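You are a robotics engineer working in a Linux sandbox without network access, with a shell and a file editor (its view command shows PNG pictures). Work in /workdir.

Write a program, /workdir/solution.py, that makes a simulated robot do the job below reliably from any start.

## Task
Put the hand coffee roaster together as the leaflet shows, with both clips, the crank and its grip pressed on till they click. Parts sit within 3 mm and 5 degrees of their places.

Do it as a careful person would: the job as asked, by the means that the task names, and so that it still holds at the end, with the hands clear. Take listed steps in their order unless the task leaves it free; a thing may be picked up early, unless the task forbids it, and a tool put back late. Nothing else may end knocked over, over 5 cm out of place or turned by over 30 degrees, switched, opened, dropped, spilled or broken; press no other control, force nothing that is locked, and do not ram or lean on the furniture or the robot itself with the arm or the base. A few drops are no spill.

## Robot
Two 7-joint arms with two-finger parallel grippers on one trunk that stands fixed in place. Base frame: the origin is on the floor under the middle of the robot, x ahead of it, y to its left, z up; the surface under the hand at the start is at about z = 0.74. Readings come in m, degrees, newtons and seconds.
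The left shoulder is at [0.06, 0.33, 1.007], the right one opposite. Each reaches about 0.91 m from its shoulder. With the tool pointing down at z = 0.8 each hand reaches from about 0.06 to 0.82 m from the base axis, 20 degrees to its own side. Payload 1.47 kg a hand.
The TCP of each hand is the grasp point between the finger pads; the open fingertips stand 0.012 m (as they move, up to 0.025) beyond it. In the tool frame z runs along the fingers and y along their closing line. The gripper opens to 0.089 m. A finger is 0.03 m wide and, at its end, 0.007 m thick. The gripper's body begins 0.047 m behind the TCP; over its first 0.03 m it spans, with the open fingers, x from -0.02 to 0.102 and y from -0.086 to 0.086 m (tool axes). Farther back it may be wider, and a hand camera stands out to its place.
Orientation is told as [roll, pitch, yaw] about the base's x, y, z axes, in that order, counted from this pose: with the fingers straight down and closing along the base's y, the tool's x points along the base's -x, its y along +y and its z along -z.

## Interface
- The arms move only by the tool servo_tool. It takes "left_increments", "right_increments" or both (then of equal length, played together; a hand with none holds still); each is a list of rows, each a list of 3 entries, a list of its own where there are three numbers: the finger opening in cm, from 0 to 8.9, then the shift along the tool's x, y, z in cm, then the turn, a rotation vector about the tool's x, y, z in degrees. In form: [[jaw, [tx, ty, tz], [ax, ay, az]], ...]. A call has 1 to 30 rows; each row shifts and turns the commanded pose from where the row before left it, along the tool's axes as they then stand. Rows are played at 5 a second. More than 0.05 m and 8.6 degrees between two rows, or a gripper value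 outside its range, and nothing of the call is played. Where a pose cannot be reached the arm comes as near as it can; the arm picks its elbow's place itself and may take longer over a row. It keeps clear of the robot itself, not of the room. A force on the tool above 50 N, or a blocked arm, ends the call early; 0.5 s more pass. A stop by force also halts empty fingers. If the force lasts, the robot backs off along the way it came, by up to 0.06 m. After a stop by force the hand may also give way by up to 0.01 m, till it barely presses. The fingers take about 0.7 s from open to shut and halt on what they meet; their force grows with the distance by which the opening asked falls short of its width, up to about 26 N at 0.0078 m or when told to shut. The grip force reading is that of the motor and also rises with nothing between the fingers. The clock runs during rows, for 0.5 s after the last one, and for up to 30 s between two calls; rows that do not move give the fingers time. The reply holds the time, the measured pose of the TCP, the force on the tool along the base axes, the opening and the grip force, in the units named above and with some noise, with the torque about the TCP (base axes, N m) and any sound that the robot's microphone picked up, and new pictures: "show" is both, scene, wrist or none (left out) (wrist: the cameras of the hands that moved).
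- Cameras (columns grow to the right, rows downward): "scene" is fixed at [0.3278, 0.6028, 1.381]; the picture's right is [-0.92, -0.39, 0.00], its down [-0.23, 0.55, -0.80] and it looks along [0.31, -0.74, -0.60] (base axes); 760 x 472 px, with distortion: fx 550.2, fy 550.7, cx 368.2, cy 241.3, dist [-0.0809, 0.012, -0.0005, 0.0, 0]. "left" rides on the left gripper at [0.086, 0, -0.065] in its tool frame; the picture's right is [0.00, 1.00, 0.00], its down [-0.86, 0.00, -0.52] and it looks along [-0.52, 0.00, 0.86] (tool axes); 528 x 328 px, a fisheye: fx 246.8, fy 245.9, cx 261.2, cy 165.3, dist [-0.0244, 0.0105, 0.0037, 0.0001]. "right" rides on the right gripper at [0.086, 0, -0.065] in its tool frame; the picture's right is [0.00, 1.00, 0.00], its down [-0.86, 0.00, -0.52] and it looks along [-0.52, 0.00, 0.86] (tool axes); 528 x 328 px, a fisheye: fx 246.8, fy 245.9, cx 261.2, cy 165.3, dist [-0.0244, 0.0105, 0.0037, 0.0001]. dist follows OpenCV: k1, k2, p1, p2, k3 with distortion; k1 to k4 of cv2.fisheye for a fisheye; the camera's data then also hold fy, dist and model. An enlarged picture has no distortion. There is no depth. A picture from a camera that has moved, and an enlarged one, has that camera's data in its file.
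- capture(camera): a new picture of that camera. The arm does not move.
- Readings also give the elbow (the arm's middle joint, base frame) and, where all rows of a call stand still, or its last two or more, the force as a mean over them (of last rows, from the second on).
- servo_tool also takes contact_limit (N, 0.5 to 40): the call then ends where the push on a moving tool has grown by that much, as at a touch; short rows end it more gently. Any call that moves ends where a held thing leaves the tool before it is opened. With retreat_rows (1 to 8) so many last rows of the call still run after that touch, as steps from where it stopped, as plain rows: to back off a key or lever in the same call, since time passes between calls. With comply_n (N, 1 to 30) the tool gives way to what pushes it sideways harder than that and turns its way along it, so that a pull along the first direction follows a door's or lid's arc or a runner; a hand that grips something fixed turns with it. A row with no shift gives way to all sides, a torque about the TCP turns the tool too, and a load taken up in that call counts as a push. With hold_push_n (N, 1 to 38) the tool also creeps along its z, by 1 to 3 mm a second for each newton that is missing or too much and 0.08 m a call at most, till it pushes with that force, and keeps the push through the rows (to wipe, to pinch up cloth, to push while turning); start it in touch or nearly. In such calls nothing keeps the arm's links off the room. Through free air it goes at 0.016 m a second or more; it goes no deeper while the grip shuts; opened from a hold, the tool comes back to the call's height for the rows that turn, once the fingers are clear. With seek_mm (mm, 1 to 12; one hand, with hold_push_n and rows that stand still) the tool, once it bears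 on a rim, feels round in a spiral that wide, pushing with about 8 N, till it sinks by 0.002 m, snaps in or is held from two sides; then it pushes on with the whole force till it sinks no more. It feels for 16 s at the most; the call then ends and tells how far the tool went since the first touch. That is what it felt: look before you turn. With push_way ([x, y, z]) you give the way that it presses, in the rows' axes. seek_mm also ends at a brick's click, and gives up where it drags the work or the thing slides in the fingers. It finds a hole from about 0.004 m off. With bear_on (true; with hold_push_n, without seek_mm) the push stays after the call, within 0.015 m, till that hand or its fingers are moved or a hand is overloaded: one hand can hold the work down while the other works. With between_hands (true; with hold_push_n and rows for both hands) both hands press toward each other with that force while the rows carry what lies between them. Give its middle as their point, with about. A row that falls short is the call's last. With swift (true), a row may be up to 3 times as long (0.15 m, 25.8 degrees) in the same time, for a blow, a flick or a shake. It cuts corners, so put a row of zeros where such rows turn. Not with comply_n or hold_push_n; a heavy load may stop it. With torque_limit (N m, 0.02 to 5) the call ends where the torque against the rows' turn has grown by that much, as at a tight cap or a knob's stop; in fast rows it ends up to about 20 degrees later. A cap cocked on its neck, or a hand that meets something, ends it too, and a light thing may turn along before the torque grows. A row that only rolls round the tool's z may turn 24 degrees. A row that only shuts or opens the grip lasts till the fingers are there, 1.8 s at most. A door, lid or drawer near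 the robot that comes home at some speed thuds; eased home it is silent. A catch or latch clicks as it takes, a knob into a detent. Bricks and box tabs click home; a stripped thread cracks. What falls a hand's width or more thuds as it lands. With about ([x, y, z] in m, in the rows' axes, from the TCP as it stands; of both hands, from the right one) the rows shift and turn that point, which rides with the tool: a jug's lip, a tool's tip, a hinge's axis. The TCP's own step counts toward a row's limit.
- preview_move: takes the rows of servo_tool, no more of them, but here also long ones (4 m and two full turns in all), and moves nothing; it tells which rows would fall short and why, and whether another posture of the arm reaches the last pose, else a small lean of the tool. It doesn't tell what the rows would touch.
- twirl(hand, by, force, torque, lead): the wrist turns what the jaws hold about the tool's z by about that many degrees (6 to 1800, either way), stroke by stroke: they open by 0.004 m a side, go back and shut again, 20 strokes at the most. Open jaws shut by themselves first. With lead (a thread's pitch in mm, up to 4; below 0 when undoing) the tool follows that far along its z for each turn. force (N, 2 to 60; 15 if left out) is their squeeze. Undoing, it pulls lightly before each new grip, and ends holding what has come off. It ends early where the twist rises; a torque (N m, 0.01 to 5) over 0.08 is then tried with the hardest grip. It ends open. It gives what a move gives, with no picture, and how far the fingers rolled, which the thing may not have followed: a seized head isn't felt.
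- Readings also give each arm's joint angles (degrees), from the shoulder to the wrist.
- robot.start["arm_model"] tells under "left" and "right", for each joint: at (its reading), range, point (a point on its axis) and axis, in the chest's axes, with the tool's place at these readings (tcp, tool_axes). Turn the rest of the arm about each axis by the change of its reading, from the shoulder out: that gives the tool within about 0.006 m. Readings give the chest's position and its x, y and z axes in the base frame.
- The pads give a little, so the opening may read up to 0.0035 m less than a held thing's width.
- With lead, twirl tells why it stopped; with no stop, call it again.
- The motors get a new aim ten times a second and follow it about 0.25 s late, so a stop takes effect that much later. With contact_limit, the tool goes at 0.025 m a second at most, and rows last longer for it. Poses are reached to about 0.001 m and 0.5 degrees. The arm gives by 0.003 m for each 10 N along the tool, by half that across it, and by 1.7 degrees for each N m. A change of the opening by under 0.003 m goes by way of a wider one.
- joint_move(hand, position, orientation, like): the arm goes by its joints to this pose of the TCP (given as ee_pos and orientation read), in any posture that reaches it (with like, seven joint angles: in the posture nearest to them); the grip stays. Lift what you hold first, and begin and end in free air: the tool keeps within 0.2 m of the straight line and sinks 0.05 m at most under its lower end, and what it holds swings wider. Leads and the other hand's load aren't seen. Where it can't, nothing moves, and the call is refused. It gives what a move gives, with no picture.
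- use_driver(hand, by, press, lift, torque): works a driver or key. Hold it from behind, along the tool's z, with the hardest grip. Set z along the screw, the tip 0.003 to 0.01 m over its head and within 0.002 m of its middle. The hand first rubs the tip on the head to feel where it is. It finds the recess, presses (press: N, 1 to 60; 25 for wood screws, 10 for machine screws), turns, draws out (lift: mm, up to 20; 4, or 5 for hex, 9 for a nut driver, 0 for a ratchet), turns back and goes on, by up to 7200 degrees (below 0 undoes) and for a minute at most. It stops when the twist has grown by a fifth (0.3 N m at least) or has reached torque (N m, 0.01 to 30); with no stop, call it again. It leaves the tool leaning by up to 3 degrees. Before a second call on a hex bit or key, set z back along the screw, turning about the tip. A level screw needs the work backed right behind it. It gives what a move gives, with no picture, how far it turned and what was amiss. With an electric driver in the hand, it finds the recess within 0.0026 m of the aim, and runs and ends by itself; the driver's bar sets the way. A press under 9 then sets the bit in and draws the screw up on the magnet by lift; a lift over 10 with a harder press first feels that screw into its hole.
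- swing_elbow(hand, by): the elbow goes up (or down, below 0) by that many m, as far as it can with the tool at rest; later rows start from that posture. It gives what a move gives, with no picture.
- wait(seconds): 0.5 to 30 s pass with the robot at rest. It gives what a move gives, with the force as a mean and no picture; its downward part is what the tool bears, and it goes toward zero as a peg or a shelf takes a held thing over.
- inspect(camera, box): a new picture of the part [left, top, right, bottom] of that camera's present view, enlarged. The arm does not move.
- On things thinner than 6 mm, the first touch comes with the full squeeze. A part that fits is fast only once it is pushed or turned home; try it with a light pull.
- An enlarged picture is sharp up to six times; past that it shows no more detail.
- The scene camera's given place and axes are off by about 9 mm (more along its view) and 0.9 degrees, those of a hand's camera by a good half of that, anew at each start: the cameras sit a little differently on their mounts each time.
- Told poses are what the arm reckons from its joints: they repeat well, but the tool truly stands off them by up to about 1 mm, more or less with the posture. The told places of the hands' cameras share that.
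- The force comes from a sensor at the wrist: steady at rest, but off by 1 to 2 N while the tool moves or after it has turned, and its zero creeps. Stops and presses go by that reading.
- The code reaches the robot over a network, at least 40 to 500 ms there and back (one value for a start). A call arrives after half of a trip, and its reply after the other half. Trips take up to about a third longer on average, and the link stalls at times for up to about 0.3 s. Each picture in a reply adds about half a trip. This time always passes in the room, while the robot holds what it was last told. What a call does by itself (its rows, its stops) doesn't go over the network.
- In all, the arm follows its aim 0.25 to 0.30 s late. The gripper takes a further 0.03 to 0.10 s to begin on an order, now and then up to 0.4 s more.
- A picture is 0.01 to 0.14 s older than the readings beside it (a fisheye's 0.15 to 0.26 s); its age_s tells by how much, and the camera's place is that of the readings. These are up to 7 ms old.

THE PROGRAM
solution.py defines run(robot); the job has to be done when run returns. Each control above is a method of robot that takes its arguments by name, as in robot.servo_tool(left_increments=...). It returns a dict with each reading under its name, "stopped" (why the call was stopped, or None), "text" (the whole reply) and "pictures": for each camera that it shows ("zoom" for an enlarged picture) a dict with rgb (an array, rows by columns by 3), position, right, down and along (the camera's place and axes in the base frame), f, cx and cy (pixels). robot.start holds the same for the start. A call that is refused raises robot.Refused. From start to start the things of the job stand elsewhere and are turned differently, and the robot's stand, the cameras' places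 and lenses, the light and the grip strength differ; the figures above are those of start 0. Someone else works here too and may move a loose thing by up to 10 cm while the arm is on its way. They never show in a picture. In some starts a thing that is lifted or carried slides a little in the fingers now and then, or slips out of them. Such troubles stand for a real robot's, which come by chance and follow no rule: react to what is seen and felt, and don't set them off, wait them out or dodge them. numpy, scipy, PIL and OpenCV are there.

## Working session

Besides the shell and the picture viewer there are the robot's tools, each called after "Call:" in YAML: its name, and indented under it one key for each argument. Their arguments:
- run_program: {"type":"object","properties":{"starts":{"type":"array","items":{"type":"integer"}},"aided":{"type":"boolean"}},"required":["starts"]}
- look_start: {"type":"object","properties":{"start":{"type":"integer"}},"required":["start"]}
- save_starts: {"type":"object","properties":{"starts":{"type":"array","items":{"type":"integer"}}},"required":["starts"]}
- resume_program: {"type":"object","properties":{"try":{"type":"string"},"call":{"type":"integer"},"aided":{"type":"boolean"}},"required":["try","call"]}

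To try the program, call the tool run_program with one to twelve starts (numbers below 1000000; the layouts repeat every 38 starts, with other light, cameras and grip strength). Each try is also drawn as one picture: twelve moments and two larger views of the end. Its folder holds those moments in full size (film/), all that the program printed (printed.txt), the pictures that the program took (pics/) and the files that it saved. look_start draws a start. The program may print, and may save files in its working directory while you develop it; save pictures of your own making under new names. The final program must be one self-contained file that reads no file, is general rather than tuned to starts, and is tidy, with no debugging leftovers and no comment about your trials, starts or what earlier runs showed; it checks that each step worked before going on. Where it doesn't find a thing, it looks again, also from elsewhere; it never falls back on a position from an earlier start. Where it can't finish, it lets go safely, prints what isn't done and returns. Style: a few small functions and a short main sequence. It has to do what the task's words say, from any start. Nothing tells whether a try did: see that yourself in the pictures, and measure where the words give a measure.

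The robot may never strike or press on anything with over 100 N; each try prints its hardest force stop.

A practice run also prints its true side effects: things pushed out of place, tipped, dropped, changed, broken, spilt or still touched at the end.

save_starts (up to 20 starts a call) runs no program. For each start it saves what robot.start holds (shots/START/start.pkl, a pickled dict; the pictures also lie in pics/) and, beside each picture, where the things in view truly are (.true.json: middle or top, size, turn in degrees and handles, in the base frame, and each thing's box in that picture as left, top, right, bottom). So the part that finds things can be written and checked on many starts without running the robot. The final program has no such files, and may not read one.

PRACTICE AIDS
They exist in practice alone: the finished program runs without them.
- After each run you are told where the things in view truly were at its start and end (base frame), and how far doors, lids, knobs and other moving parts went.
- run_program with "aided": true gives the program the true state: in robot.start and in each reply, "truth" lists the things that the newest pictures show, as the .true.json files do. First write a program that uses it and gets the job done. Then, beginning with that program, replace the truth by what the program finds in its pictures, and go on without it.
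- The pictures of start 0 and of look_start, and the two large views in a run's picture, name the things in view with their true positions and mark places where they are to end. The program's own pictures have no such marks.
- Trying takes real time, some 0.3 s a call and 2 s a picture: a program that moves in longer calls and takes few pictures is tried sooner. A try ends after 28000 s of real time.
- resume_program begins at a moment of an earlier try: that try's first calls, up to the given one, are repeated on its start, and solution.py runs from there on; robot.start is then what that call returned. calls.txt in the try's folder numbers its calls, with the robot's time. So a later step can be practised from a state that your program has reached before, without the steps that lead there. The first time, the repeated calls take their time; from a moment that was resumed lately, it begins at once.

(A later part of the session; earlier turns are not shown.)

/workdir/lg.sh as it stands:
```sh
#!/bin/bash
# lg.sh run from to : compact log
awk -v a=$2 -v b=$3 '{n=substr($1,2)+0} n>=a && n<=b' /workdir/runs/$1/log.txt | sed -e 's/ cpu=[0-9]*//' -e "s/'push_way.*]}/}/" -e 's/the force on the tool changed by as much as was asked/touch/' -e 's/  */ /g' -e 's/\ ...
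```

```bash
cd /workdir && cat src/g_look.py
```

```text
# ---------------------------------------------------------------- getting to know the table

SURE, LIKELY, GOOD, FAINT = 0.52, 0.42, 0.36, 0.2


def fit_fingers(views, depth):
    """The support, the camera's correction and the matched points for a fit to the fingers that begins at this depth."""
    for view in views:
        view.correct(shift(z=depth))
    camera, shots = views[0].camera, [(view, *view.edges(view.limbs[:2])) for view in views]
    rough = best_trial(shots, camera, (15, 15, 0, 0, 0, 0), (0.9, 0.9, 1))
    x, support = fit_edges(shots, lambda x, _: rough @ camera @ nudge(x) @ inv(camera), (3, 3, 3, 0.4, 0.4, 0.4),
                           (8, 6, 4, 3, 2, 1.5, 1.5))
    motion = rough @ camera @ nudge(x) @ inv(camera)
    matches = [(view, points[::4], view.pixels(apply(motion, points[::4]))) for view, points, _ in shots]
    return support, shift(z=depth) @ inv(camera) @ inv(motion) @ camera, matches


def calibrate_on_fingers(hand):
    """Finds how the camera sits on its mount from the look of the fingers."""
    views = []
    for opening, radius in ((40, 36), (WIDE, 62)):
        hand.set_opening(opening)
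        views.append(hand.look(apply(hand.pose, (0, 0, fingertip(opening) - 14)), radius))
    _, hand.correction, hand.matches = max((fit_fingers(views, depth) for depth in range(-24, 25, 3)), key=first)


def calibrate_on_base(bench, hand):
    """Refines the camera's mount, and the base's pose, from views of the base's four sides."""
    base, matches = bench.base, []
    eyes = apply(base.pose, [(0, -135, 225), (110, 0, 225), (0, 135, 225), (-110, 0, 225)])
    for view in (views := tour(bench, hand, eyes, base.middle, 105)):
        motion, support = register([view], [base], bench.things, (7, 7, 0, 0, 0, 2), (3, 3, 3, 0.5, 0.5, 1))
        points = view.edges([base], bench.things)[0][::8]
        if support > 0.35:
            matches.append((view, points, view.pixels(apply(motion, points))))
    if len(matches) < max(2, len(views) - 1):
        raise Trouble('the base is not where it was')

    def misses(x):
        errors = [x / (5, 5, 5, 0.6, 0.6, 0.6, 5, 5, 0.5, 3)]
        for seen, pose in ((hand.matches, np.eye(4)), (matches, base.pose @ shift(*x[6:9]) @ turn(z=x[9]) @ inv(base.pose))):
            for view, points, pixels in seen:
                view.correct(hand.correction @ nudge(x[:6]))
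                errors.append((view.pixels(apply(pose, points)) - pixels).ravel() * 2 / np.sqrt(len(points)))
        return np.concatenate(errors)

    x = least_squares(misses, np.zeros(10), loss='soft_l1', f_scale=0.3).x
    hand.correction, base.pose = hand.correction @ nudge(x[:6]), level(base.pose @ shift(*x[6:9]) @ turn(z=x[9]))
    return views


def overlook(bench, hand, x, y, spin):
    """A wide view of the table about this point."""
    pose = hand.spun(shift(x, y, 1050) @ DOWN, spin)
    for _ in range(2):
        pose = hand.spun(shift(*(x, y) + 70 * pose[:2, 0], 1050) @ DOWN, spin)
    while np.isinf(hand.strain(pose)):
        pose = hand.spun(shift(*pose[:2, 3] + 20 * unit((400, 200 * hand.sign) - pose[:2, 3]), 1050) @ DOWN, spin)
    travel(bench, hand, pose)
    return hand.look(apply(pose, (-70, 0, 310)), 185)


def survey(bench, spin):
    views = []
    for hand in bench.hands:
        park(bench, bench.other(hand))
        for x, y in ((430, 280), (690, 280), (690, 80), (430, 80)):
            with suppress(Trouble):
                views.append(overlook(bench, hand, x, y * hand.sign, -spin * hand.sign))
    return views


def look_around(bench, point, radius):
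    """Views of the point from about three sides, by the nearer of the empty hands and if need be by the other."""
    middle, views = np.array([min(point[0], 700), point[1], TABLE]), []
    for hand in sorted(bench.hands, key=lambda hand: -hand.sign * point[1]):
        eyes = [middle + apply(turn(z=yaw), (110, 0, 280)) for yaw in (70, 180, 290)]
        eyes = [eye for eye in eyes if all(norm(eye - view.eye) > 60 for view in views)]
        views += [] if hand.held else tour(bench, hand, eyes, point, radius)
    return views


def find(bench, thing, views, poses):
    """The score and pose with which the views show the thing standing on the table, looking closer if in doubt."""
    shape, others = bench.whole(thing), bench.rest(bench.family(thing))
    sighted = sightings(views, shape, poses, others, bench.table & (distances(others) > 6))
    found = sorted((appraise(views, Thing(shape, pose), others) for pose in sighted[:int(1 + 200 / shape.radius)]),
                   key=first, reverse=True)
    if found and found[0][0] < SURE:
        rivals, found = [Thing(shape, pose) for score, pose in found[:4] if score > max(0.8 * found[0][0], FAINT)], []
        while rivals:
            point = rivals[0].middle
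            close = look_around(bench, point, shape.radius + 35)
            found += [appraise(close, rival, others) for rival in rivals if norm(rival.middle - point) < 20]
            rivals = [rival for rival in rivals if norm(rival.middle - point) >= 20]
    return max(found, key=first, default=(0, None))


def take_stock(bench):
    """Finds all parts of the kit, looking again from other sides while one is missing."""
    views, missing = [], list(KIT)
    for spin, least in ((160, GOOD), (90, 0.3), (-90, FAINT)):
        views += survey(bench, spin)
        bench.ground, bench.table = surroundings(views, bench.things)
        for part in list(missing):
            thing, known = Thing(part, np.eye(4)), bench.things
            bench.things = [*known, thing, *[Thing(held, pose, thing) for held, pose in part.load]]
            score, pose = find(bench, thing, views, turned(bench.whole(thing), np.eye(4)))
            if score > least:
                bench.carry(thing, pose)
                missing.remove(part)
            else:
                bench.things = known
        if not missing:
            break
    else:
        raise Trouble('not found: ' + ', '.join(part.name for part in missing))
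    bench.base, drum = bench.one(BASE), bench.one(DRUM)
    bench.ground, bench.table = surroundings(views, bench.things)
    views = look_around(bench, drum.middle, 110)
    drum.pose = appraise(views, drum, bench.things, 8)[1]
    drum.pose = max((drum.pose, drum.pose @ turn(z=180)), key=lambda pose: has_shaft(views, pose))


def confirm(bench, view, thing):
    """Corrects the pose of a thing that is to be picked up, and of its holder, from a close view."""
    root, just_located = thing.holder or thing, bench.located
    score, pose = appraise([view], Thing(bench.whole(root), root.pose), bench.rest(bench.family(root)), 3 if just_located is root else 8)
    bench.located = None
    if score > FAINT:
        bench.carry(root, pose)
    elif just_located is not root:
        raise Trouble(f'the {thing.shape.name} is not where it was')


def find_again(bench, thing, views):
    """The score and pose with which the views show a thing that still stands upright."""
    shape = bench.whole(thing)
    found = appraise(views, Thing(shape, thing.pose), bench.rest(bench.family(thing)), 8)
    poses = turned(shape, np.eye(4))
    poses = poses[poses[:, :3, 0] @ thing.pose[:3, 0] > 0] if thing is bench.base else poses
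    return found if found[0] > LIKELY else max(found, find(bench, thing, views, poses), key=first)


def find_fallen(bench, thing, views, centre, guesses):
    """The score and pose with which close views show the thing in any attitude, at the likeliest places of these views."""
    shape, others, heights, found = thing.shape, bench.rest([thing]), bench.heights([thing]), [(0, None)]
    guessed = [appraise(views, Thing(shape, guess), others, 8) for guess in guesses]
    poses = [*[pose for score, pose in sorted(guessed, key=first, reverse=True) if score > GOOD],
             *hunt(views, shape, others, heights, bench.table, centre, 70)]
    places = apply(np.array(poses), shape.middle[None])[:, 0]
    for place in places[~np.tril(cdist(places, places) < 15 + shape.radius / 3, -1).any(1)][:3]:
        if max(found, key=first)[0] < LIKELY and (close := look_around(bench, place, shape.radius + 35)):
            near = [pose for _, pose in guessed if norm(apply(pose, shape.middle) - place) < 25]
            found.append(recognise(close, shape, others, hunt(close, shape, others, heights, bench.table, place, 10), near))
    return max(found, key=first)


def locate(bench, thing, guesses=()):
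    """Finds a thing again that has been moved or has fallen: round where it was, and then ever farther off."""
    can_fall = thing.shape.pinches and thing is not bench.base
    guesses, found = [guess for guess in (thing.pose, thing.origin, *guesses) if guess is not None], [(0, None)]
    centres = sorted(product((390, 540, 690), range(-320, 321, 160)), key=lambda centre: norm(thing.middle[:2] - centre))
    for tries, centre in enumerate([thing.middle[:2], *centres]):
        centre, least = np.r_[centre, TABLE + 20], max(GOOD - 0.02 * tries, 0.25)
        views = look_around(bench, centre, 150)
        if views and (thing.origin is None or not can_fall):
            found.append(find_again(bench, thing, views))
        if views and can_fall and max(found, key=first)[0] < LIKELY:
            found.append(find_fallen(bench, thing, views, centre, guesses))
        score, pose = max(found, key=first)
        if score > least:
            bench.located = thing
            return bench.carry(thing, pose)
    raise Lost(f'the {thing.shape.name} is lost')
```

```bash
cd /workdir && cat src/h_steps.py
```

```text
# ---------------------------------------------------------------- handling

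def close_on(hand, pose, width, near=shift(z=22)):
    """Comes to the pose by way of this shift and shuts the fingers on what is this wide; their tips may touch the table."""
    hand.move(near @ pose, pace=25, rests=0)
    if hand.move(pose, pace=5, contact_limit=5):
        hand.move(pose)
    elif apply(hand.pose, gripper(hand.gap, hand.gap))[:, 2].min() > TABLE + 1.5:
        raise Trouble('the fingers met something on their way')
    hand.width = width
    hand.set_opening(0)
    if not max(width - 4, 1) < hand.gap < width + 2.5:
        raise Trouble(f'the fingers hold {hand.gap:.0f} mm instead of {width:.0f} mm')


def take_hold(bench, hand, pose, width):
    """Takes hold of a part of the roaster from above."""
    park(bench, hand)
    hand.opening = width + SLACK
    travel(bench, hand, UP @ pose)
    close_on(hand, pose, width)


def note_hold(hand, thing, grasp):
    missed = offset(inv(hand.pose) @ thing.pose @ inv(grasp))
    hand.held, hand.taken = thing, shift(missed[0], 0, missed[2]) @ grasp
    hand.grasp = hand.taken


def withdrawal(pose, distance):
    """The shift that draws a hand at this pose back along its fingers."""
    return shift(*-distance * pose[:3, 2])


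def let_go(hand, back=UP):
    hand.held = None
    hand.set_opening(max(hand.width, hand.gap) + EASE)
    hand.move(back @ hand.pose, pace=20, rests=2)


def pick_up(bench, thing, chosen):
    hand = chosen.hand
    park(bench, bench.other(hand))
    if hand.twisted:
        park(bench, hand)
    thing.pose, hand.opening = chosen.pick @ chosen.grasp, min(chosen.width + SLACK, WIDE)
    travel(bench, hand, UP @ chosen.pick)
    confirm(bench, hand.look(thing.middle, thing.shape.radius + 15), thing)
    close_on(hand, thing.pose @ inv(chosen.grasp), chosen.width)
    note_hold(hand, thing, chosen.grasp)
    thing.holder, thing.origin = None, hand.pose @ hand.taken
    hand.move(UP @ hand.pose, pace=14, rests=0)
    check_hold(hand)
    return hand


def set_down(bench, hand, spot):
    """Lowers the held thing onto this pose till it touches, or as far as there is room for the hand, and lets go."""
    thing, place = hand.held, spot @ inv(hand.grasp)
    points = apply(place, gripper(hand.width, hand.width))
    place[2, 3] += max((value_under(points, bench.heights(bench.family(thing))) - points[:, 2]).max(), 0)
    park(bench, bench.other(hand))
    travel(bench, hand, UP @ place)
    hand.move(shift(z=20) @ place, pace=15, rests=2, contact_limit=6)
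    hand.move(shift(z=-4) @ place, pace=2.5, contact_limit=4)
    check_hold(hand)
    thing.pose = spot
    let_go(hand)


def seen_grasp(hand, views, others):
    """The held thing's pose in the hand as the views show it; it may have slid and turned between the fingers."""
    thing, tool = hand.held, views[0].drift @ hand.pose
    motion, support = register(views, [Thing(thing.shape, tool @ hand.taken)], set(others) - {thing}, (7, 0, 7, 0, 10, 0),
                               (1, 1, 1, 0.4, 1, 0.4), pivot=hand.pose @ shift(z=fingertip(hand.gap) - 6))
    if support < 0.27:
        raise Trouble(f'the {thing.shape.name} is not in the fingers as it was')
    slide = inv(tool) @ motion @ tool
    hand.grasp = nudge(offset(slide) * (1, 0, 1, 0, 1, 0)) @ hand.taken
    return slide @ hand.taken


def hand_over(bench, thing, giving, taking):
    """One hand picks the thing up and holds it out, and the other takes it."""
    giver, taker = pick_up(bench, thing, giving), taking.hand
    travel(bench, giver, giving.target @ inv(giver.grasp))
    pose, taker.opening = thing.pose @ inv(taking.grasp), min(taking.width + SLACK, WIDE)
    travel(bench, taker, withdrawal(pose, 60) @ pose)
    views = [hand.look(thing.middle, 85) for hand in (giver, taker)]
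    check_hold(giver)
    thing.pose = giver.pose @ seen_grasp(giver, views, views[0].limbs)
    pose = thing.pose @ inv(taking.grasp)
    try:
        close_on(taker, pose, taking.width, withdrawal(pose, 35))
    except Trouble:
        let_go(taker, withdrawal(pose, 70))
        raise
    note_hold(taker, thing, taking.grasp)
    let_go(giver, withdrawal(giver.pose, 70))


def shove(bench, thing, hand, pose, stroke):
    """Pushes the thing along the table with shut fingers."""
    park(bench, bench.other(hand))
    hand.opening = 0
    travel(bench, hand, UP @ pose)
    if not hand.move(pose, pace=5, contact_limit=4):
        hand.move(shift(z=2) @ hand.pose)
    start = hand.pose
    hand.move(stroke @ start, pace=5, contact_limit=8)
    hand.move(UP @ start, pace=20)
    thing.pose, thing.holder, thing.origin = shift(*0.6 * stroke[:3, 3]) @ thing.pose, None, thing.pose


def free_hands(bench, keep=None):
    """Opens the fingers; what they carry is first put back where it came from, unless it is the thing to keep."""
    for hand in sorted(bench.hands, key=lambda hand: hand.held is not None):
        with suppress(Trouble):
            check_hold(hand)
            if hand.held not in (None, keep):
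                set_down(bench, hand, hand.held.origin)
        if hand.opening == 0 and not hand.held:
            let_go(hand)


def set_up_base(bench, step):
    """Calibrates both cameras, and sets the base down with its crank end towards the right hand."""
    base = bench.base
    if step.tries:
        free_hands(bench)
        locate(bench, base)
    near, far = sorted(bench.hands, key=lambda hand: -hand.sign * base.middle[1])
    views = calibrate_on_base(bench, near)
    base.pose = max((base.pose, base.pose @ turn(z=180)), key=lambda pose: has_label(views, pose))
    spots = np.array([base.pose, *[shift(x, y, TABLE) @ turn(z=yaw) for x, y, yaw in
                                   product(range(420, 561, 10), range(-100, 101, 10), (-90, -100, -110))]])
    astray = norm((spots[:, :2, 3] - (470, 0)) / 90, axis=1) + angle(spots[:, :3, 0], np.array([-0.17, -0.98, 0])) / 25
    costs = astray ** 2 + 100 / (open_spots(bench, base, spots) + 1)
    if costs[0] > costs.min() + 3:
        chosen = plan(bench.hands, base, obstacles(bench, base), [spots[costs.argmin()]], doubt=step.tries)
        if chosen is None:
            raise Trouble('no way to turn the base')
        set_down(bench, pick_up(bench, base, chosen), chosen.target)
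    calibrate_on_base(bench, far)


# ---------------------------------------------------------------- the leaflet's steps

@dataclass(eq=False)
class Step:
    """A part, its seat on the base, the kind of part that takes it, how deep it goes in and what play it has there.

    A part with a drop is let go that far above its seat; one that clicks has to be pressed home.
    thing, tries and done tell which piece of the kit is meant and how far the work on it has got.
    """
    part: Part
    seat: np.ndarray
    taker: Part
    entry: float
    play: float
    drop: float = 0
    clicks: bool = False
    thing: Thing = None
    tries: int = 0
    done: bool = False

    @property
    def sideways(self):
        return self.seat[2, 2] < 0.5

    @property
    def leeway(self):
        """How far short of its seat the part may stop and yet be in."""
        return self.entry - 3 if self.clicks else 2.5


LEAFLET = [Step(BASE, np.eye(4), None, 0, 0),
           Step(PAN, shift(z=10), BASE, 18, 1.4),
           Step(CUP, shift(z=14), PAN, 6, 1.8),
           Step(WICK, shift(z=17), CUP, 8, 2.5, drop=17),
           Step(RING, shift(z=36), CUP, 6, 1.7),
           Step(LID, shift(z=44), RING, 6, 1.2),
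           *[Step(STAND, shift(x, 0, 10) @ ACROSS, BASE, 18, 0.5) for x in (-62, 62)],
           *[Step(SHIELD, shift(0, y, 10), BASE, 18, 0.5) for y in (35.4, -35.4)],
           *[Step(BEARING, shift(x, 0, 98) @ ACROSS, STAND, 24, 0.4) for x in (-62, 62)],
           Step(DRUM, shift(z=106.6), BEARING, 19, 0.9),
           *[Step(CLIP, shift(x, 0, 113.1) @ ACROSS, STAND, 8.5, 0.5, clicks=True) for x in (-62, 62)],
           Step(CRANK, shift(78.7, 0, 106.6) @ OUTWARD, DRUM, 13.3, 0.4, clicks=True),
           Step(GRIP, shift(85, 0, 68.6) @ OUTWARD, CRANK, 20, 0.4, clicks=True)]


def takers(bench, step):
    """The parts of the roaster that take this step's part."""
    seat = (bench.base.pose @ step.seat)[None, :3, 3]
    return [thing for thing in bench.family(bench.base)
            if thing.shape is step.taker and thing.shape.distance(apply(inv(thing.pose), seat)) < 60]


def seat_of(bench, step):
    """The seat's pose, given where its takers stand; play that the fit can spare goes to making up for them."""
    astray = np.mean([thing.astray for thing in takers(bench, step)], axis=0)
    return bench.base.pose @ shift(*unit(astray) * max(norm(astray) - max(step.play - 1, 0), 0)) @ step.seat


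def clicking(bench):
    """The steps whose parts are on the roaster and have to click, the latest first."""
    return [step for step in bench.steps[::-1] if step.clicks and step.thing.holder is bench.base]


def has_clicked(bench, step):
    """Whether more catches hold than the other parts on the roaster account for."""
    return step.clicks and sum(hand.snaps - hand.pops for hand in bench.hands) > len(set(clicking(bench)) - {step})


def backing(bench, step, distance):
    """The motion out of the seat by this distance."""
    return shift(*distance * (bench.base.pose @ step.seat)[:3, 2])


def take(bench, step):
    """Gets the thing into a hand so that it can go into its seat; it may first have to be passed on, laid otherwise or pushed clear."""
    hands, target = bench.hands[1:] if step.sideways else bench.hands, seat_of(bench, step) @ shift(z=step.drop)
    thing, hover, maps = step.thing, backing(bench, step, step.entry + 25), None

    def onward(source):
        return plan(hands, Thing(thing.shape, source), maps, [target], hover, step.tries)

    for _ in range(5):
        maps, upright = obstacles(bench, thing), thing.upright
        if chosen := onward(thing.pose):
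            return pick_up(bench, thing, chosen)
        if not upright and (plans := plan_swap(bench, hands, thing, maps, target, hover, step.tries)):
            return hand_over(bench, thing, *plans)
        if chosen := plan_relay(bench, thing, maps, onward, step.tries):
            set_down(bench, pick_up(bench, thing, chosen), chosen.target)
        else:
            shove(bench, thing, *plan_shove(bench, thing, maps))
        if not (chosen and upright):
            locate(bench, thing)
    raise Trouble(f'no way to take the {step.part.name} to its seat')


def looseness(things, point, eyes, others):
    """How loosely views from these eyes would fix where this point of the things is."""
    rows = []
    for eye in eyes:
        points, tangents = outlines(things, eye, others)
        normals = unit(np.cross(tangents, points - eye))
        rows += list(np.c_[normals, np.cross(points - point, normals) / 60])
    rows = np.reshape(rows, (-1, 6))
    return np.sqrt(np.trace(inv(rows.T @ rows * things[0].shape.spacing + np.eye(6))[:3, :3]))


def watch(bench, hand, step):
    """Sends the idle hand to where its camera adds most to that of the busy one."""
    idle, point, own = bench.other(hand), hand.held.middle, (hand.pose @ MOUNT)[:3, 3]
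    others = [*bench.things, *limbs(hand.pose, hand.gap)]
    ends = ([hand.held], hand.held.pose[:3, 3]), (takers(bench, step), seat_of(bench, step)[:3, 3])

    def cost(post):
        eye = (post[0] @ MOUNT)[:3, 3]
        doubt = sum(looseness(things, tip, (own, eye), others) for things, tip in ends)
        return doubt + 0.2 / norm(np.cross(unit(eye - point), unit(own - point))) + post[1] / 100 + norm(eye - point) / 1500

    eyes = [point + apply(turn(z=yaw * idle.sign) @ turn(y=-pitch), (distance, 0, 0))
            for yaw, pitch, distance in product(range(30, 151, 15), (24, 38, 55), (330, 420))]
    posts = sorted((post for post in vantages(bench, idle, eyes, point) if is_clear(idle, post[0], hand)), key=cost)
    if not posts:
        raise Trouble('the other hand finds no place to watch from')
    idle.opening = WIDE
    travel(bench, idle, posts[2 * step.tries % len(posts)][0])


def tie(bench, views, others, *groups):
    """Corrects the roaster's pose by the first of these groups of its parts, and ties the views to each in turn."""
    motion, support = register(views, groups[0], others, (4, 4, 0, 0, 0, 1.5), (1, 1, 0, 0, 0, 0.3))
    if support < 0.3:
        raise Trouble('the roaster is not where it was')
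    bench.carry(bench.base, motion @ bench.base.pose)
    for view, things in product(views, groups):
        view.anchor(register([view], things, others, (1.5, 1.5, 0, 0, 0, 0), (0.7, 0.7, 0.3, 0, 0, 0))[0])


def look_at_seat(bench, hand, step, point):
    """Views of the point by both hands, tied to the parts that take this step's part; and what may hide things."""
    views = [hand.look(point, 85), bench.other(hand).look(point, 105)]
    others = [*bench.things, *views[0].limbs]
    tie(bench, views, others, bench.family(bench.base), takers(bench, step))
    return views, others


def align(bench, hand, step):
    """The pose of the hand at which the held part would be in its seat, as both cameras see the two."""
    hand.grasp, thing = hand.taken, hand.held
    check_hold(hand)
    views, others = look_at_seat(bench, hand, step, (thing.middle + seat_of(bench, step)[:3, 3]) / 2)
    return inv(views[0].drift) @ seat_of(bench, step) @ shift(z=step.drop) @ inv(seen_grasp(hand, views, others))


def insert(bench, hand, step):
    """Brings the held part into its seat; where it catches, backs out, looks again and tries a little aside.

    Gives how far the part stays short of its seat.
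    """
    goal, mouth = align(bench, hand, step), backing(bench, step, step.entry + 4)
    axes = seat_of(bench, step)[:3, :3]
    hand.move(mouth @ goal, pace=5, rests=2, contact_limit=6)
    for tries in range(8):
        aside = apply(turn(z=137.5 * tries), (0.8 * step.play * np.sqrt(tries), 0, 0))
        goal = shift(*axes @ aside) @ align(bench, hand, step)
        if hand.move(mouth @ goal):
            hand.move(mouth @ goal, backing(bench, step, 0 if step.drop else -2.5) @ goal, pace=2.5, contact_limit=3.5)
        check_hold(hand)
        short = (hand.pose - goal)[:3, 3] @ axes[:, 2]
        if short < step.leeway or has_clicked(bench, step):
            return short
        hand.move(mouth @ goal, pace=5, rests=2)
    raise Trouble(f'the {step.part.name} stops {short:.0f} mm short of its seat')


def press(bench, hand, step, reach):
    """Pushes on in short steps till the part clicks, then eases off; against a push from the side the drum is held."""
    if step.sideways:
        take_hold(bench, bench.other(hand), bench.one(DRUM).pose @ shift(-20, 0, fingertip(56) - 12) @ DOWN, 56)
    start, rest, out, sent = hand.pose, hand.force, seat_of(bench, step)[:3, 2], 0
    while not has_clicked(bench, step) and sent < reach and (hand.force - rest) @ out < 32:
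        hand.move(backing(bench, step, -1.2) @ hand.pose)
        sent += 1.2
    hand.move(backing(bench, step, sent + (hand.pose - start)[:3, 3] @ out) @ hand.pose)
    if step.sideways:
        let_go(bench.other(hand))


def note_if_seated(bench, step):
    """Counts the step's part as a part of the roaster if it has clicked or its pose is that of its seat."""
    thing, seat, clicked = step.thing, seat_of(bench, step), has_clicked(bench, step)
    x, y, z = (0, 0, 0) if clicked else (thing.middle - apply(seat, thing.shape.middle)) @ seat[:3, :3]
    if clicked or np.hypot(x, y) < 3.5 and abs(z) < step.leeway and angle(thing.pose[:3, 2], seat[:3, 2]) < 6:
        thing.holder, thing.pose = bench.base, shift(*seat[:2, :2] @ (x, y)) @ seat
        thing.astray = (inv(bench.base.pose) @ thing.pose - step.seat)[:3, 3]


def check_seated(bench, hand, step):
    thing = step.thing
    if not has_clicked(bench, step):
        views, others = look_at_seat(bench, hand, step, thing.middle)
        seated = Thing(step.part, seat_of(bench, step))
        motion, support = register(views, [seated], set(others) - {thing}, (2, 2, 3, 0, 0, 0), (1, 1, 1, 0.5, 0.5, 0.5))
        if support < 0.28:
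            raise Trouble(f'the {step.part.name} is not seen in its seat')
        thing.pose = motion @ seated.pose
    note_if_seated(bench, step)
    if thing.holder is None:
        raise Trouble(f'the {step.part.name} does not sit well')


def mount(bench, hand, step):
    """Puts the held part into its seat."""
    place = seat_of(bench, step) @ shift(z=step.drop) @ inv(hand.grasp)
    park(bench, bench.other(hand))
    travel(bench, hand, backing(bench, step, step.entry + (55 if step.sideways else 25)) @ place)
    hand.move(backing(bench, step, step.entry + 25) @ place, rests=2)
    check_hold(hand)
    watch(bench, hand, step)
    short = insert(bench, hand, step)
    try:
        if step.clicks and not has_clicked(bench, step):
            press(bench, hand, step, short + 12)
    finally:
        let_go(hand, backing(bench, step, 55))
    check_seated(bench, hand, step)


def tap(bench, step):
    """Presses on a part that is in its seat with shut fingers."""
    height = step.part.high[2]
    top = step.thing.pose @ shift(z=height - step.part.distance(np.array([(6, 0, height)]))[0])
    poses = [top @ turn(z=yaw) @ turn(y=180 + tilt) @ shift(13 * np.sign(tilt), 0, -fingertip(0))
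             for yaw, tilt in product((0, 180), (0, -30, 30) if step.sideways else (0,))]
    hand, pose = min(product(bench.hands[1:] if step.sideways else bench.hands, poses),
                     key=lambda option: option[0].strain(option[1]) + 100 * option[1][2, 2])
    park(bench, bench.other(hand))
    hand.opening = 0
    travel(bench, hand, backing(bench, step, 55) @ pose)
    hand.move(backing(bench, step, 14) @ pose, pace=15)
    hand.move(backing(bench, step, -4) @ pose, pace=2, contact_limit=3)
    press(bench, hand, step, 16)
    hand.move(backing(bench, step, 55) @ pose, pace=20)


def click_home(bench, step):
    """Presses on the step's part till it has clicked; if a catch has come undone, on the other such parts too."""
    for other in (step, *clicking(bench)) if any(hand.pops for hand in bench.hands) else (step,):
        if not has_clicked(bench, step):
            tap(bench, other)
    if not has_clicked(bench, step):
        raise Trouble(f'the {step.part.name} does not click')


def is_missed(bench, views, thing):
    """Whether the views would show the thing if it were in its place, and do not."""
    return 0 < register(views, [thing], bench.things, (2, 2, 2, 0, 0, 0), (1, 1, 1, 0.5, 0.5, 0.5))[1] < 0.31


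def look_over(bench):
    """Views of the whole roaster. A step whose part has left its seat is no longer done."""
    views = look_around(bench, bench.base.middle + (0, 0, 50), 135)
    tie(bench, views, bench.things, [bench.base])
    for step in bench.steps:
        thing, in_sight = step.thing, step.part in (PAN, CUP, RING, LID, STAND, SHIELD, CLIP)
        if step.done and step.tries < 5 and in_sight and is_missed(bench, views, thing):
            if is_missed(bench, look_around(bench, thing.middle, step.part.radius + 35), thing):
                step.done, thing.holder = False, None
                raise Trouble(f'the {step.part.name} has left its seat')
    return views


def recentre(bench, part, ways, limit):
    """Sets a part back in the middle, along these ways of the base, where later steps have pushed it aside.

    It is lifted a little for that, so that what bears it does not just lean along and spring back.
    """
    thing, seat = bench.one(part), next(step.seat for step in LEAFLET if step.part is part)
    for tries in range(5):
        views = look_over(bench)
        thing.pose = middle = bench.base.pose @ seat
        motion, _ = register(views, [thing], bench.things, np.r_[6 * ways, 0, 0, 0], np.r_[0.5 + 1.5 * ways, 0, 0, 0], middle)
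        thing.astray = (inv(middle) @ motion @ middle)[:3, 3] * ways
        thing.pose = middle @ shift(*thing.astray)
        if norm(thing.astray) < limit:
            return
        if tries == 4 or not (chosen := plan(bench.hands, thing, obstacles(bench, thing), [middle], doubt=tries)):
            return print(f'The {part.name} stays {norm(thing.astray):.0f} mm off the middle.')
        hand, back, lift = chosen.hand, middle @ inv(thing.pose), shift(z=2)
        park(bench, bench.other(hand))
        take_hold(bench, hand, chosen.pick, chosen.width)
        for pose in np.array([lift, lift @ back, back]) @ hand.pose:
            hand.move(pose, pace=1, rests=2, contact_limit=8)
        let_go(hand)


def review(bench, step):
    """After a trouble: finds out where the roaster and the step's part are now; every other time it starts afresh."""
    thing, afresh = step.thing, step.tries % 2 == 0
    free_hands(bench, keep=thing if bench.mounting and not afresh else None)
    locate(bench, bench.base)
    look_over(bench)
    if thing.holder is bench.base:
        thing.holder = None if afresh and not (step.sideways or has_clicked(bench, step)) else bench.base
    elif thing.holder and not afresh:
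        locate(bench, thing.holder)
    elif not any(hand.held for hand in bench.hands):
        thing.holder, seat = None, seat_of(bench, step)
        if not has_clicked(bench, step):
            locate(bench, thing, [seat] if norm((thing.middle - seat[:3, 3])[:2]) < 60 else [])
        note_if_seated(bench, step)


def fit_part(bench, step):
    if step.tries:
        review(bench, step)
    if step.thing.holder is not bench.base:
        if not any(hand.held for hand in bench.hands):
            bench.mounting = False
            take(bench, step)
            bench.mounting = True
        hand = next(hand for hand in bench.hands if hand.held)
        if not bench.mounting or hand.held is not step.thing:
            raise Trouble(f'the {hand.held.shape.name} cannot be put back')
        mount(bench, hand, step)
    if step.clicks:
        click_home(bench, step)
    if step.sideways:
        recentre(bench, DRUM, np.array([1, 0, 0]), 1.2)
        click_home(bench, step)
    if step.part is BEARING and step.seat[0, 3] > 0:
        recentre(bench, LID, np.array([1, 1, 0]), 2)


def allot(bench):
    """Gives each step its piece of the kit; of two alike, the nearer comes first."""
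    things = sorted(bench.things, key=lambda thing: thing.middle[0])
    for step in bench.steps:
        step.thing = next(thing for thing in things if thing.shape is step.part)
        things.remove(step.thing)


def assemble(bench):
    """Works on the first step that is not done, till none is left or one has failed ten times."""
    while step := next((step for step in bench.steps if not step.done), None):
        try:
            (set_up_base if step.part is BASE else fit_part)(bench, step)
            step.done = True
        except Trouble as trouble:
            if step.tries >= 9 or isinstance(trouble, Lost):
                raise
            print(f'Trying again, as {trouble}.')
        step.tries += 1


def run(robot):
    bench = Bench(robot)
    bench.steps = [replace(step) for step in LEAFLET]
    try:
        for hand in bench.hands:
            hand.unfold(hand.spun(shift(310, 420 * hand.sign, 1000) @ DOWN, -120 * hand.sign))
            calibrate_on_fingers(hand)
        take_stock(bench)
        allot(bench)
        assemble(bench)
    except Trouble as trouble:
        print(f'Stopped, as {trouble}. Not done:', ', '.join(step.part.name for step in bench.steps if not step.done))
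    with suppress(Trouble):
        free_hands(bench)
        for hand in bench.hands:
            park(bench, hand)
```

```bash
cd /workdir && ls runs/020_start23 | head -20; W=170 ./lg.sh 020_start23 0 130 | grep -v "servo\|capture\|preview" | head -150
```

```text
calls.pkl
calls.txt
film
film.png
log.txt
pics
printed.txt
reg003.jpg
reg005.jpg
reg007.jpg
reg013.jpg
reg031.jpg
reg034.jpg
reg036.jpg
reg037.jpg
reg043.jpg
reg044.jpg
reg045.jpg
reg050.jpg
reg051.jpg
[1 t=2] joint l 0 {'hand': 'left'} p [310.2 420.6 999.8] [0. -0.2 79.8] F [0. 0.1 0.3] gap 88.7 0.1 
[6 t=12] joint r 0 {'hand': 'right'} p [309.8 -420.1 999.9] [0.1 -0.1 -79.8] F [1.2 -0.3 -0.4] gap 88.7 0.1 
[27 t=55] APP 1 find base 8 views 0.52 at [475.9 -111.5 753.1] up 1.00 moved [3.4 -2.8 -0.4]
[27 t=55] APP 2 find rack 8 views 0.44 at [688.4 102.7 798.8] up 1.00 moved [0.1 1.4 -0.2]
[34 t=94] APP 3 find rack 3 views 0.59 at [691.2 102.3 798. ] up 1.00 moved [2.8 -0.5 -0.8]
[34 t=94] APP 4 find cradle 8 views 0.32 at [707. -317.7 770.4] up 1.00 moved [2. -2.6 -0.1]
[41 t=118] APP 5 find cradle 3 views 0.35 at [710.3 -318.2 770.3] up 1.00 moved [3.3 -0.5 -0.2]
[41 t=118] APP 6 find chaff pan 8 views 0.46 at [628.5 -104.3 750.3] up 1.00 moved [0.6 1. -0.7]
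[47 t=138] APP 7 find chaff pan 3 views 0.52 at [630.2 -104.7 750.4] up 1.00 moved [1.7 -0.4 0.1]
[47 t=138] APP 8 find burner cup 8 views 0.60 at [418.2 172.8 754.2] up 1.00 moved [2.2 -1.2 0.2]
[47 t=138] APP 9 find wick 8 views 0.62 at [603.2 3.2 748.3] up 1.00 moved [-0.8 1.2 -0.2]
[47 t=138] APP 10 find wick 8 views 0.36 at [496.6 175.9 748.4] up 1.00 moved [0.6 -0.1 -0.1]
[47 t=138] APP 11 find flame ring 8 views 0.49 at [503.8 175.8 747. ] up 1.00 moved [-0.2 -0.2 -0. ]
[47 t=138] APP 12 find flame ring 8 views 0.29 at [731.8 383.8 747. ] up 1.00 moved [1.8 -2.2 0. ]
[54 t=163] APP 13 find flame ring 3 views 0.50 at [504.7 175.3 746.2] up 1.00 moved [0.8 -0.5 -0.8]
[54 t=163] APP 14 find snuffer lid 8 views 0.57 at [355.5 -72. 750.3] up 1.00 moved [-0.5 0. -0.1]
[54 t=163] APP 15 find snuffer lid 8 views 0.35 at [530.5 344. 750.4] up 1.00 moved [0.5 0. 0. ]
[54 t=163] APP 16 find snuffer lid 8 views 0.36 at [530.8 240.6 750.6] up 1.00 moved [0.8 0.6 0.2]
[54 t=163] APP 17 find snuffer lid 8 views 0.33 at [530.6 292.6 750.5] up 1.00 moved [0.6 0.6 0.1]
[54 t=163] APP 18 find snuffer lid 8 views 0.36 at [530. 395.4 750.5] up 1.00 moved [0. 1.4 0.1]
[54 t=163] APP 19 find snuffer lid 8 views 0.28 at [593.2 375.5 750.4] up 1.00 moved [-0.8 -0.5 -0. ]
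[54 t=163] APP 20 find snuffer lid 8 views 0.30 at [485.6 312.2 750.4] up 1.00 moved [3.6 0.2 0. ]
[54 t=163] APP 21 find grip 8 views 0.35 at [533.7 289.3 758.3] up 1.00 moved [-0.3 1.3 0.1]
[54 t=163] APP 22 find grip 8 views 0.35 at [533.8 237.5 758.5] up 1.00 moved [-0.2 -0.5 0.2]
[54 t=163] APP 23 find grip 8 views 0.54 at [591. -317.9 758.2] up 1.00 moved [-1. 0.1 -0.1]
[54 t=163] APP 24 find grip 8 views 0.35 at [533.7 340.2 758.3] up 1.00 moved [-0.3 0.2 0.1]
[54 t=163] APP 25 find grip 8 views 0.38 at [477.3 307.9 758.2] up 1.00 moved [-0.7 -0.1 -0. ]
[54 t=163] APP 26 find grip 8 views 0.31 at [533.3 392.7 758.3] up 1.00 moved [-0.7 0.7 0.1]
[54 t=163] APP 27 find crank 8 views 0.51 at [448.2 -356.5 753.2] up 1.00 moved [0.2 -0.5 0. ]
[54 t=163] APP 28 find crank 8 views 0.33 at [660. 351.2 753. ] up 1.00 moved [0. -0.8 -0.1]
[54 t=163] APP 29 find crank 8 views 0.28 at [660. 356.8 753.1] up 1.00 moved [2. -1.2 -0.1]
[54 t=163] APP 30 find crank 8 views 0.29 at [660.7 331.9 753.1] up 1.00 moved [-1.3 -0.1 -0. ]
[61 t=202] APP 31 find crank 3 views 0.54 at [450.3 -355.5 752.5] up 1.00 moved [2.1 0.9 -0.7]
[61 t=202] APP 32 find bearing block 8 views 0.43 at [538.9 -235.4 747.5] up 1.00 moved [0.9 0.6 -0.1]
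[61 t=202] APP 33 find bearing block 8 views 0.30 at [492.1 -277.6 747.7] up 1.00 moved [0.1 0.4 0.1]
[67 t=222] APP 34 find bearing block 3 views 0.48 at [540.5 -234.8 746.5] up 1.00 moved [1.6 0.5 -0.9]
[67 t=222] APP 35 find bearing block 8 views 0.30 at [492.1 -277.6 747.7] up 1.00 moved [0.1 0.4 0.1]
[73 t=244] APP 36 find bearing block 3 views 0.46 at [494.3 -277.7 746.8] up 1.00 moved [2.2 -0.2 -0.8]
[80 t=263] APP 37 find bearing block 3 views 0.01 at [733.1 316.8 747.4] up 1.00 moved [0.9 -2.3 -0.1]
[80 t=263] APP 38 find clip 8 views 0.42 at [669.4 -6. 748.7] up 1.00 moved [1.4 0. -0.2]
[80 t=263] APP 39 find clip 8 views 0.39 at [658.6 320.4 748.9] up 1.00 moved [0.6 -3.6 -0. ]
[80 t=263] APP 40 find clip 8 views 0.39 at [658.6 320.3 748.9] up 1.00 moved [0.6 2.3 -0. ]
[80 t=263] APP 41 find clip 8 views 0.29 at [626.2 -204.1 748.5] up 1.00 moved [0.2 -0.1 -0.4]
[80 t=263] APP 42 find clip 8 views 0.27 at [657.3 358.8 748.9] up 1.00 moved [1.3 -3.2 0. ]
[82 t=277] joint l 0 {'hand': 'left'} p [310.4 420.6 1000.4] [-0.1 -0.1 -92.5] F [-0.2 0.2 0.5] gap 88.7 0.0 
[88 t=293] APP 43 find clip 3 views 0.38 at [670.5 -5.4 748.3] up 1.00 moved [1.1 0.6 -0.4]
[90 t=302] joint r 0 {'hand': 'right'} p [310.3 -419.9 1000.1] [0.1 0.1 -79.7] F [1.5 -0.6 -0.3] gap 88.7 0.1 
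[96 t=318] APP 44 find clip 3 views 0.36 at [661.6 320.5 749.2] up 1.00 moved [3. 0.1 0.3]
[96 t=318] APP 45 find clip 3 views 0.36 at [661.6 320.5 749.2] up 1.00 moved [3. 0.1 0.3]
[96 t=318] APP 46 find clip 8 views 0.39 at [658.6 320.4 748.9] up 1.00 moved [0.6 -3.6 -0. ]
[96 t=318] APP 47 find clip 8 views 0.39 at [658.6 320.3 748.9] up 1.00 moved [0.6 2.3 -0. ]
[96 t=318] APP 48 find clip 8 views 0.29 at [626.2 -204.1 748.5] up 1.00 moved [0.2 -0.1 -0.4]
[96 t=318] APP 49 find clip 8 views 0.27 at [657.3 358.8 748.9] up 1.00 moved [1.3 -3.2 0. ]
[102 t=340] APP 50 find clip 3 views 0.34 at [661.5 320.2 748.9] up 1.00 moved [2.9 -0.1 0. ]
[102 t=340] APP 51 find clip 3 views 0.34 at [661.5 320.2 748.9] up 1.00 moved [2.9 -0.2 0. ]
[119 t=377] APP 52 find cradle 16 views 0.46 at [710. -317.7 770.1] up 1.00 moved [-0.2 -2.6 -0.4]
[119 t=377] APP 53 find cradle 16 views 0.27 at [525. 465.1 770.5] up 1.00 moved [0.8 0.6 0. ]
[125 t=403] APP 54 find cradle 3 views 0.36 at [711.4 -318.2 769.4] up 1.00 moved [1.4 -0.6 -0.7]
[125 t=403] APP 55 find clip 16 views 0.44 at [659.6 319.7 748.6] up 1.00 moved [-0.4 -0.3 -0.3]
[125 t=403] APP 56 find clip 16 views 0.40 at [659.5 332.3 748.8] up 1.00 moved [-0.5 0.3 -0.1]
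[125 t=403] APP 57 find clip 16 views 0.31 at [657.9 358.4 748.9] up 1.00 moved [-0.1 0.4 -0. ]
[125 t=403] APP 58 find clip 16 views 0.30 at [626.4 -203.9 748.1] up 1.00 moved [-1.6 0.1 -0.8]
```

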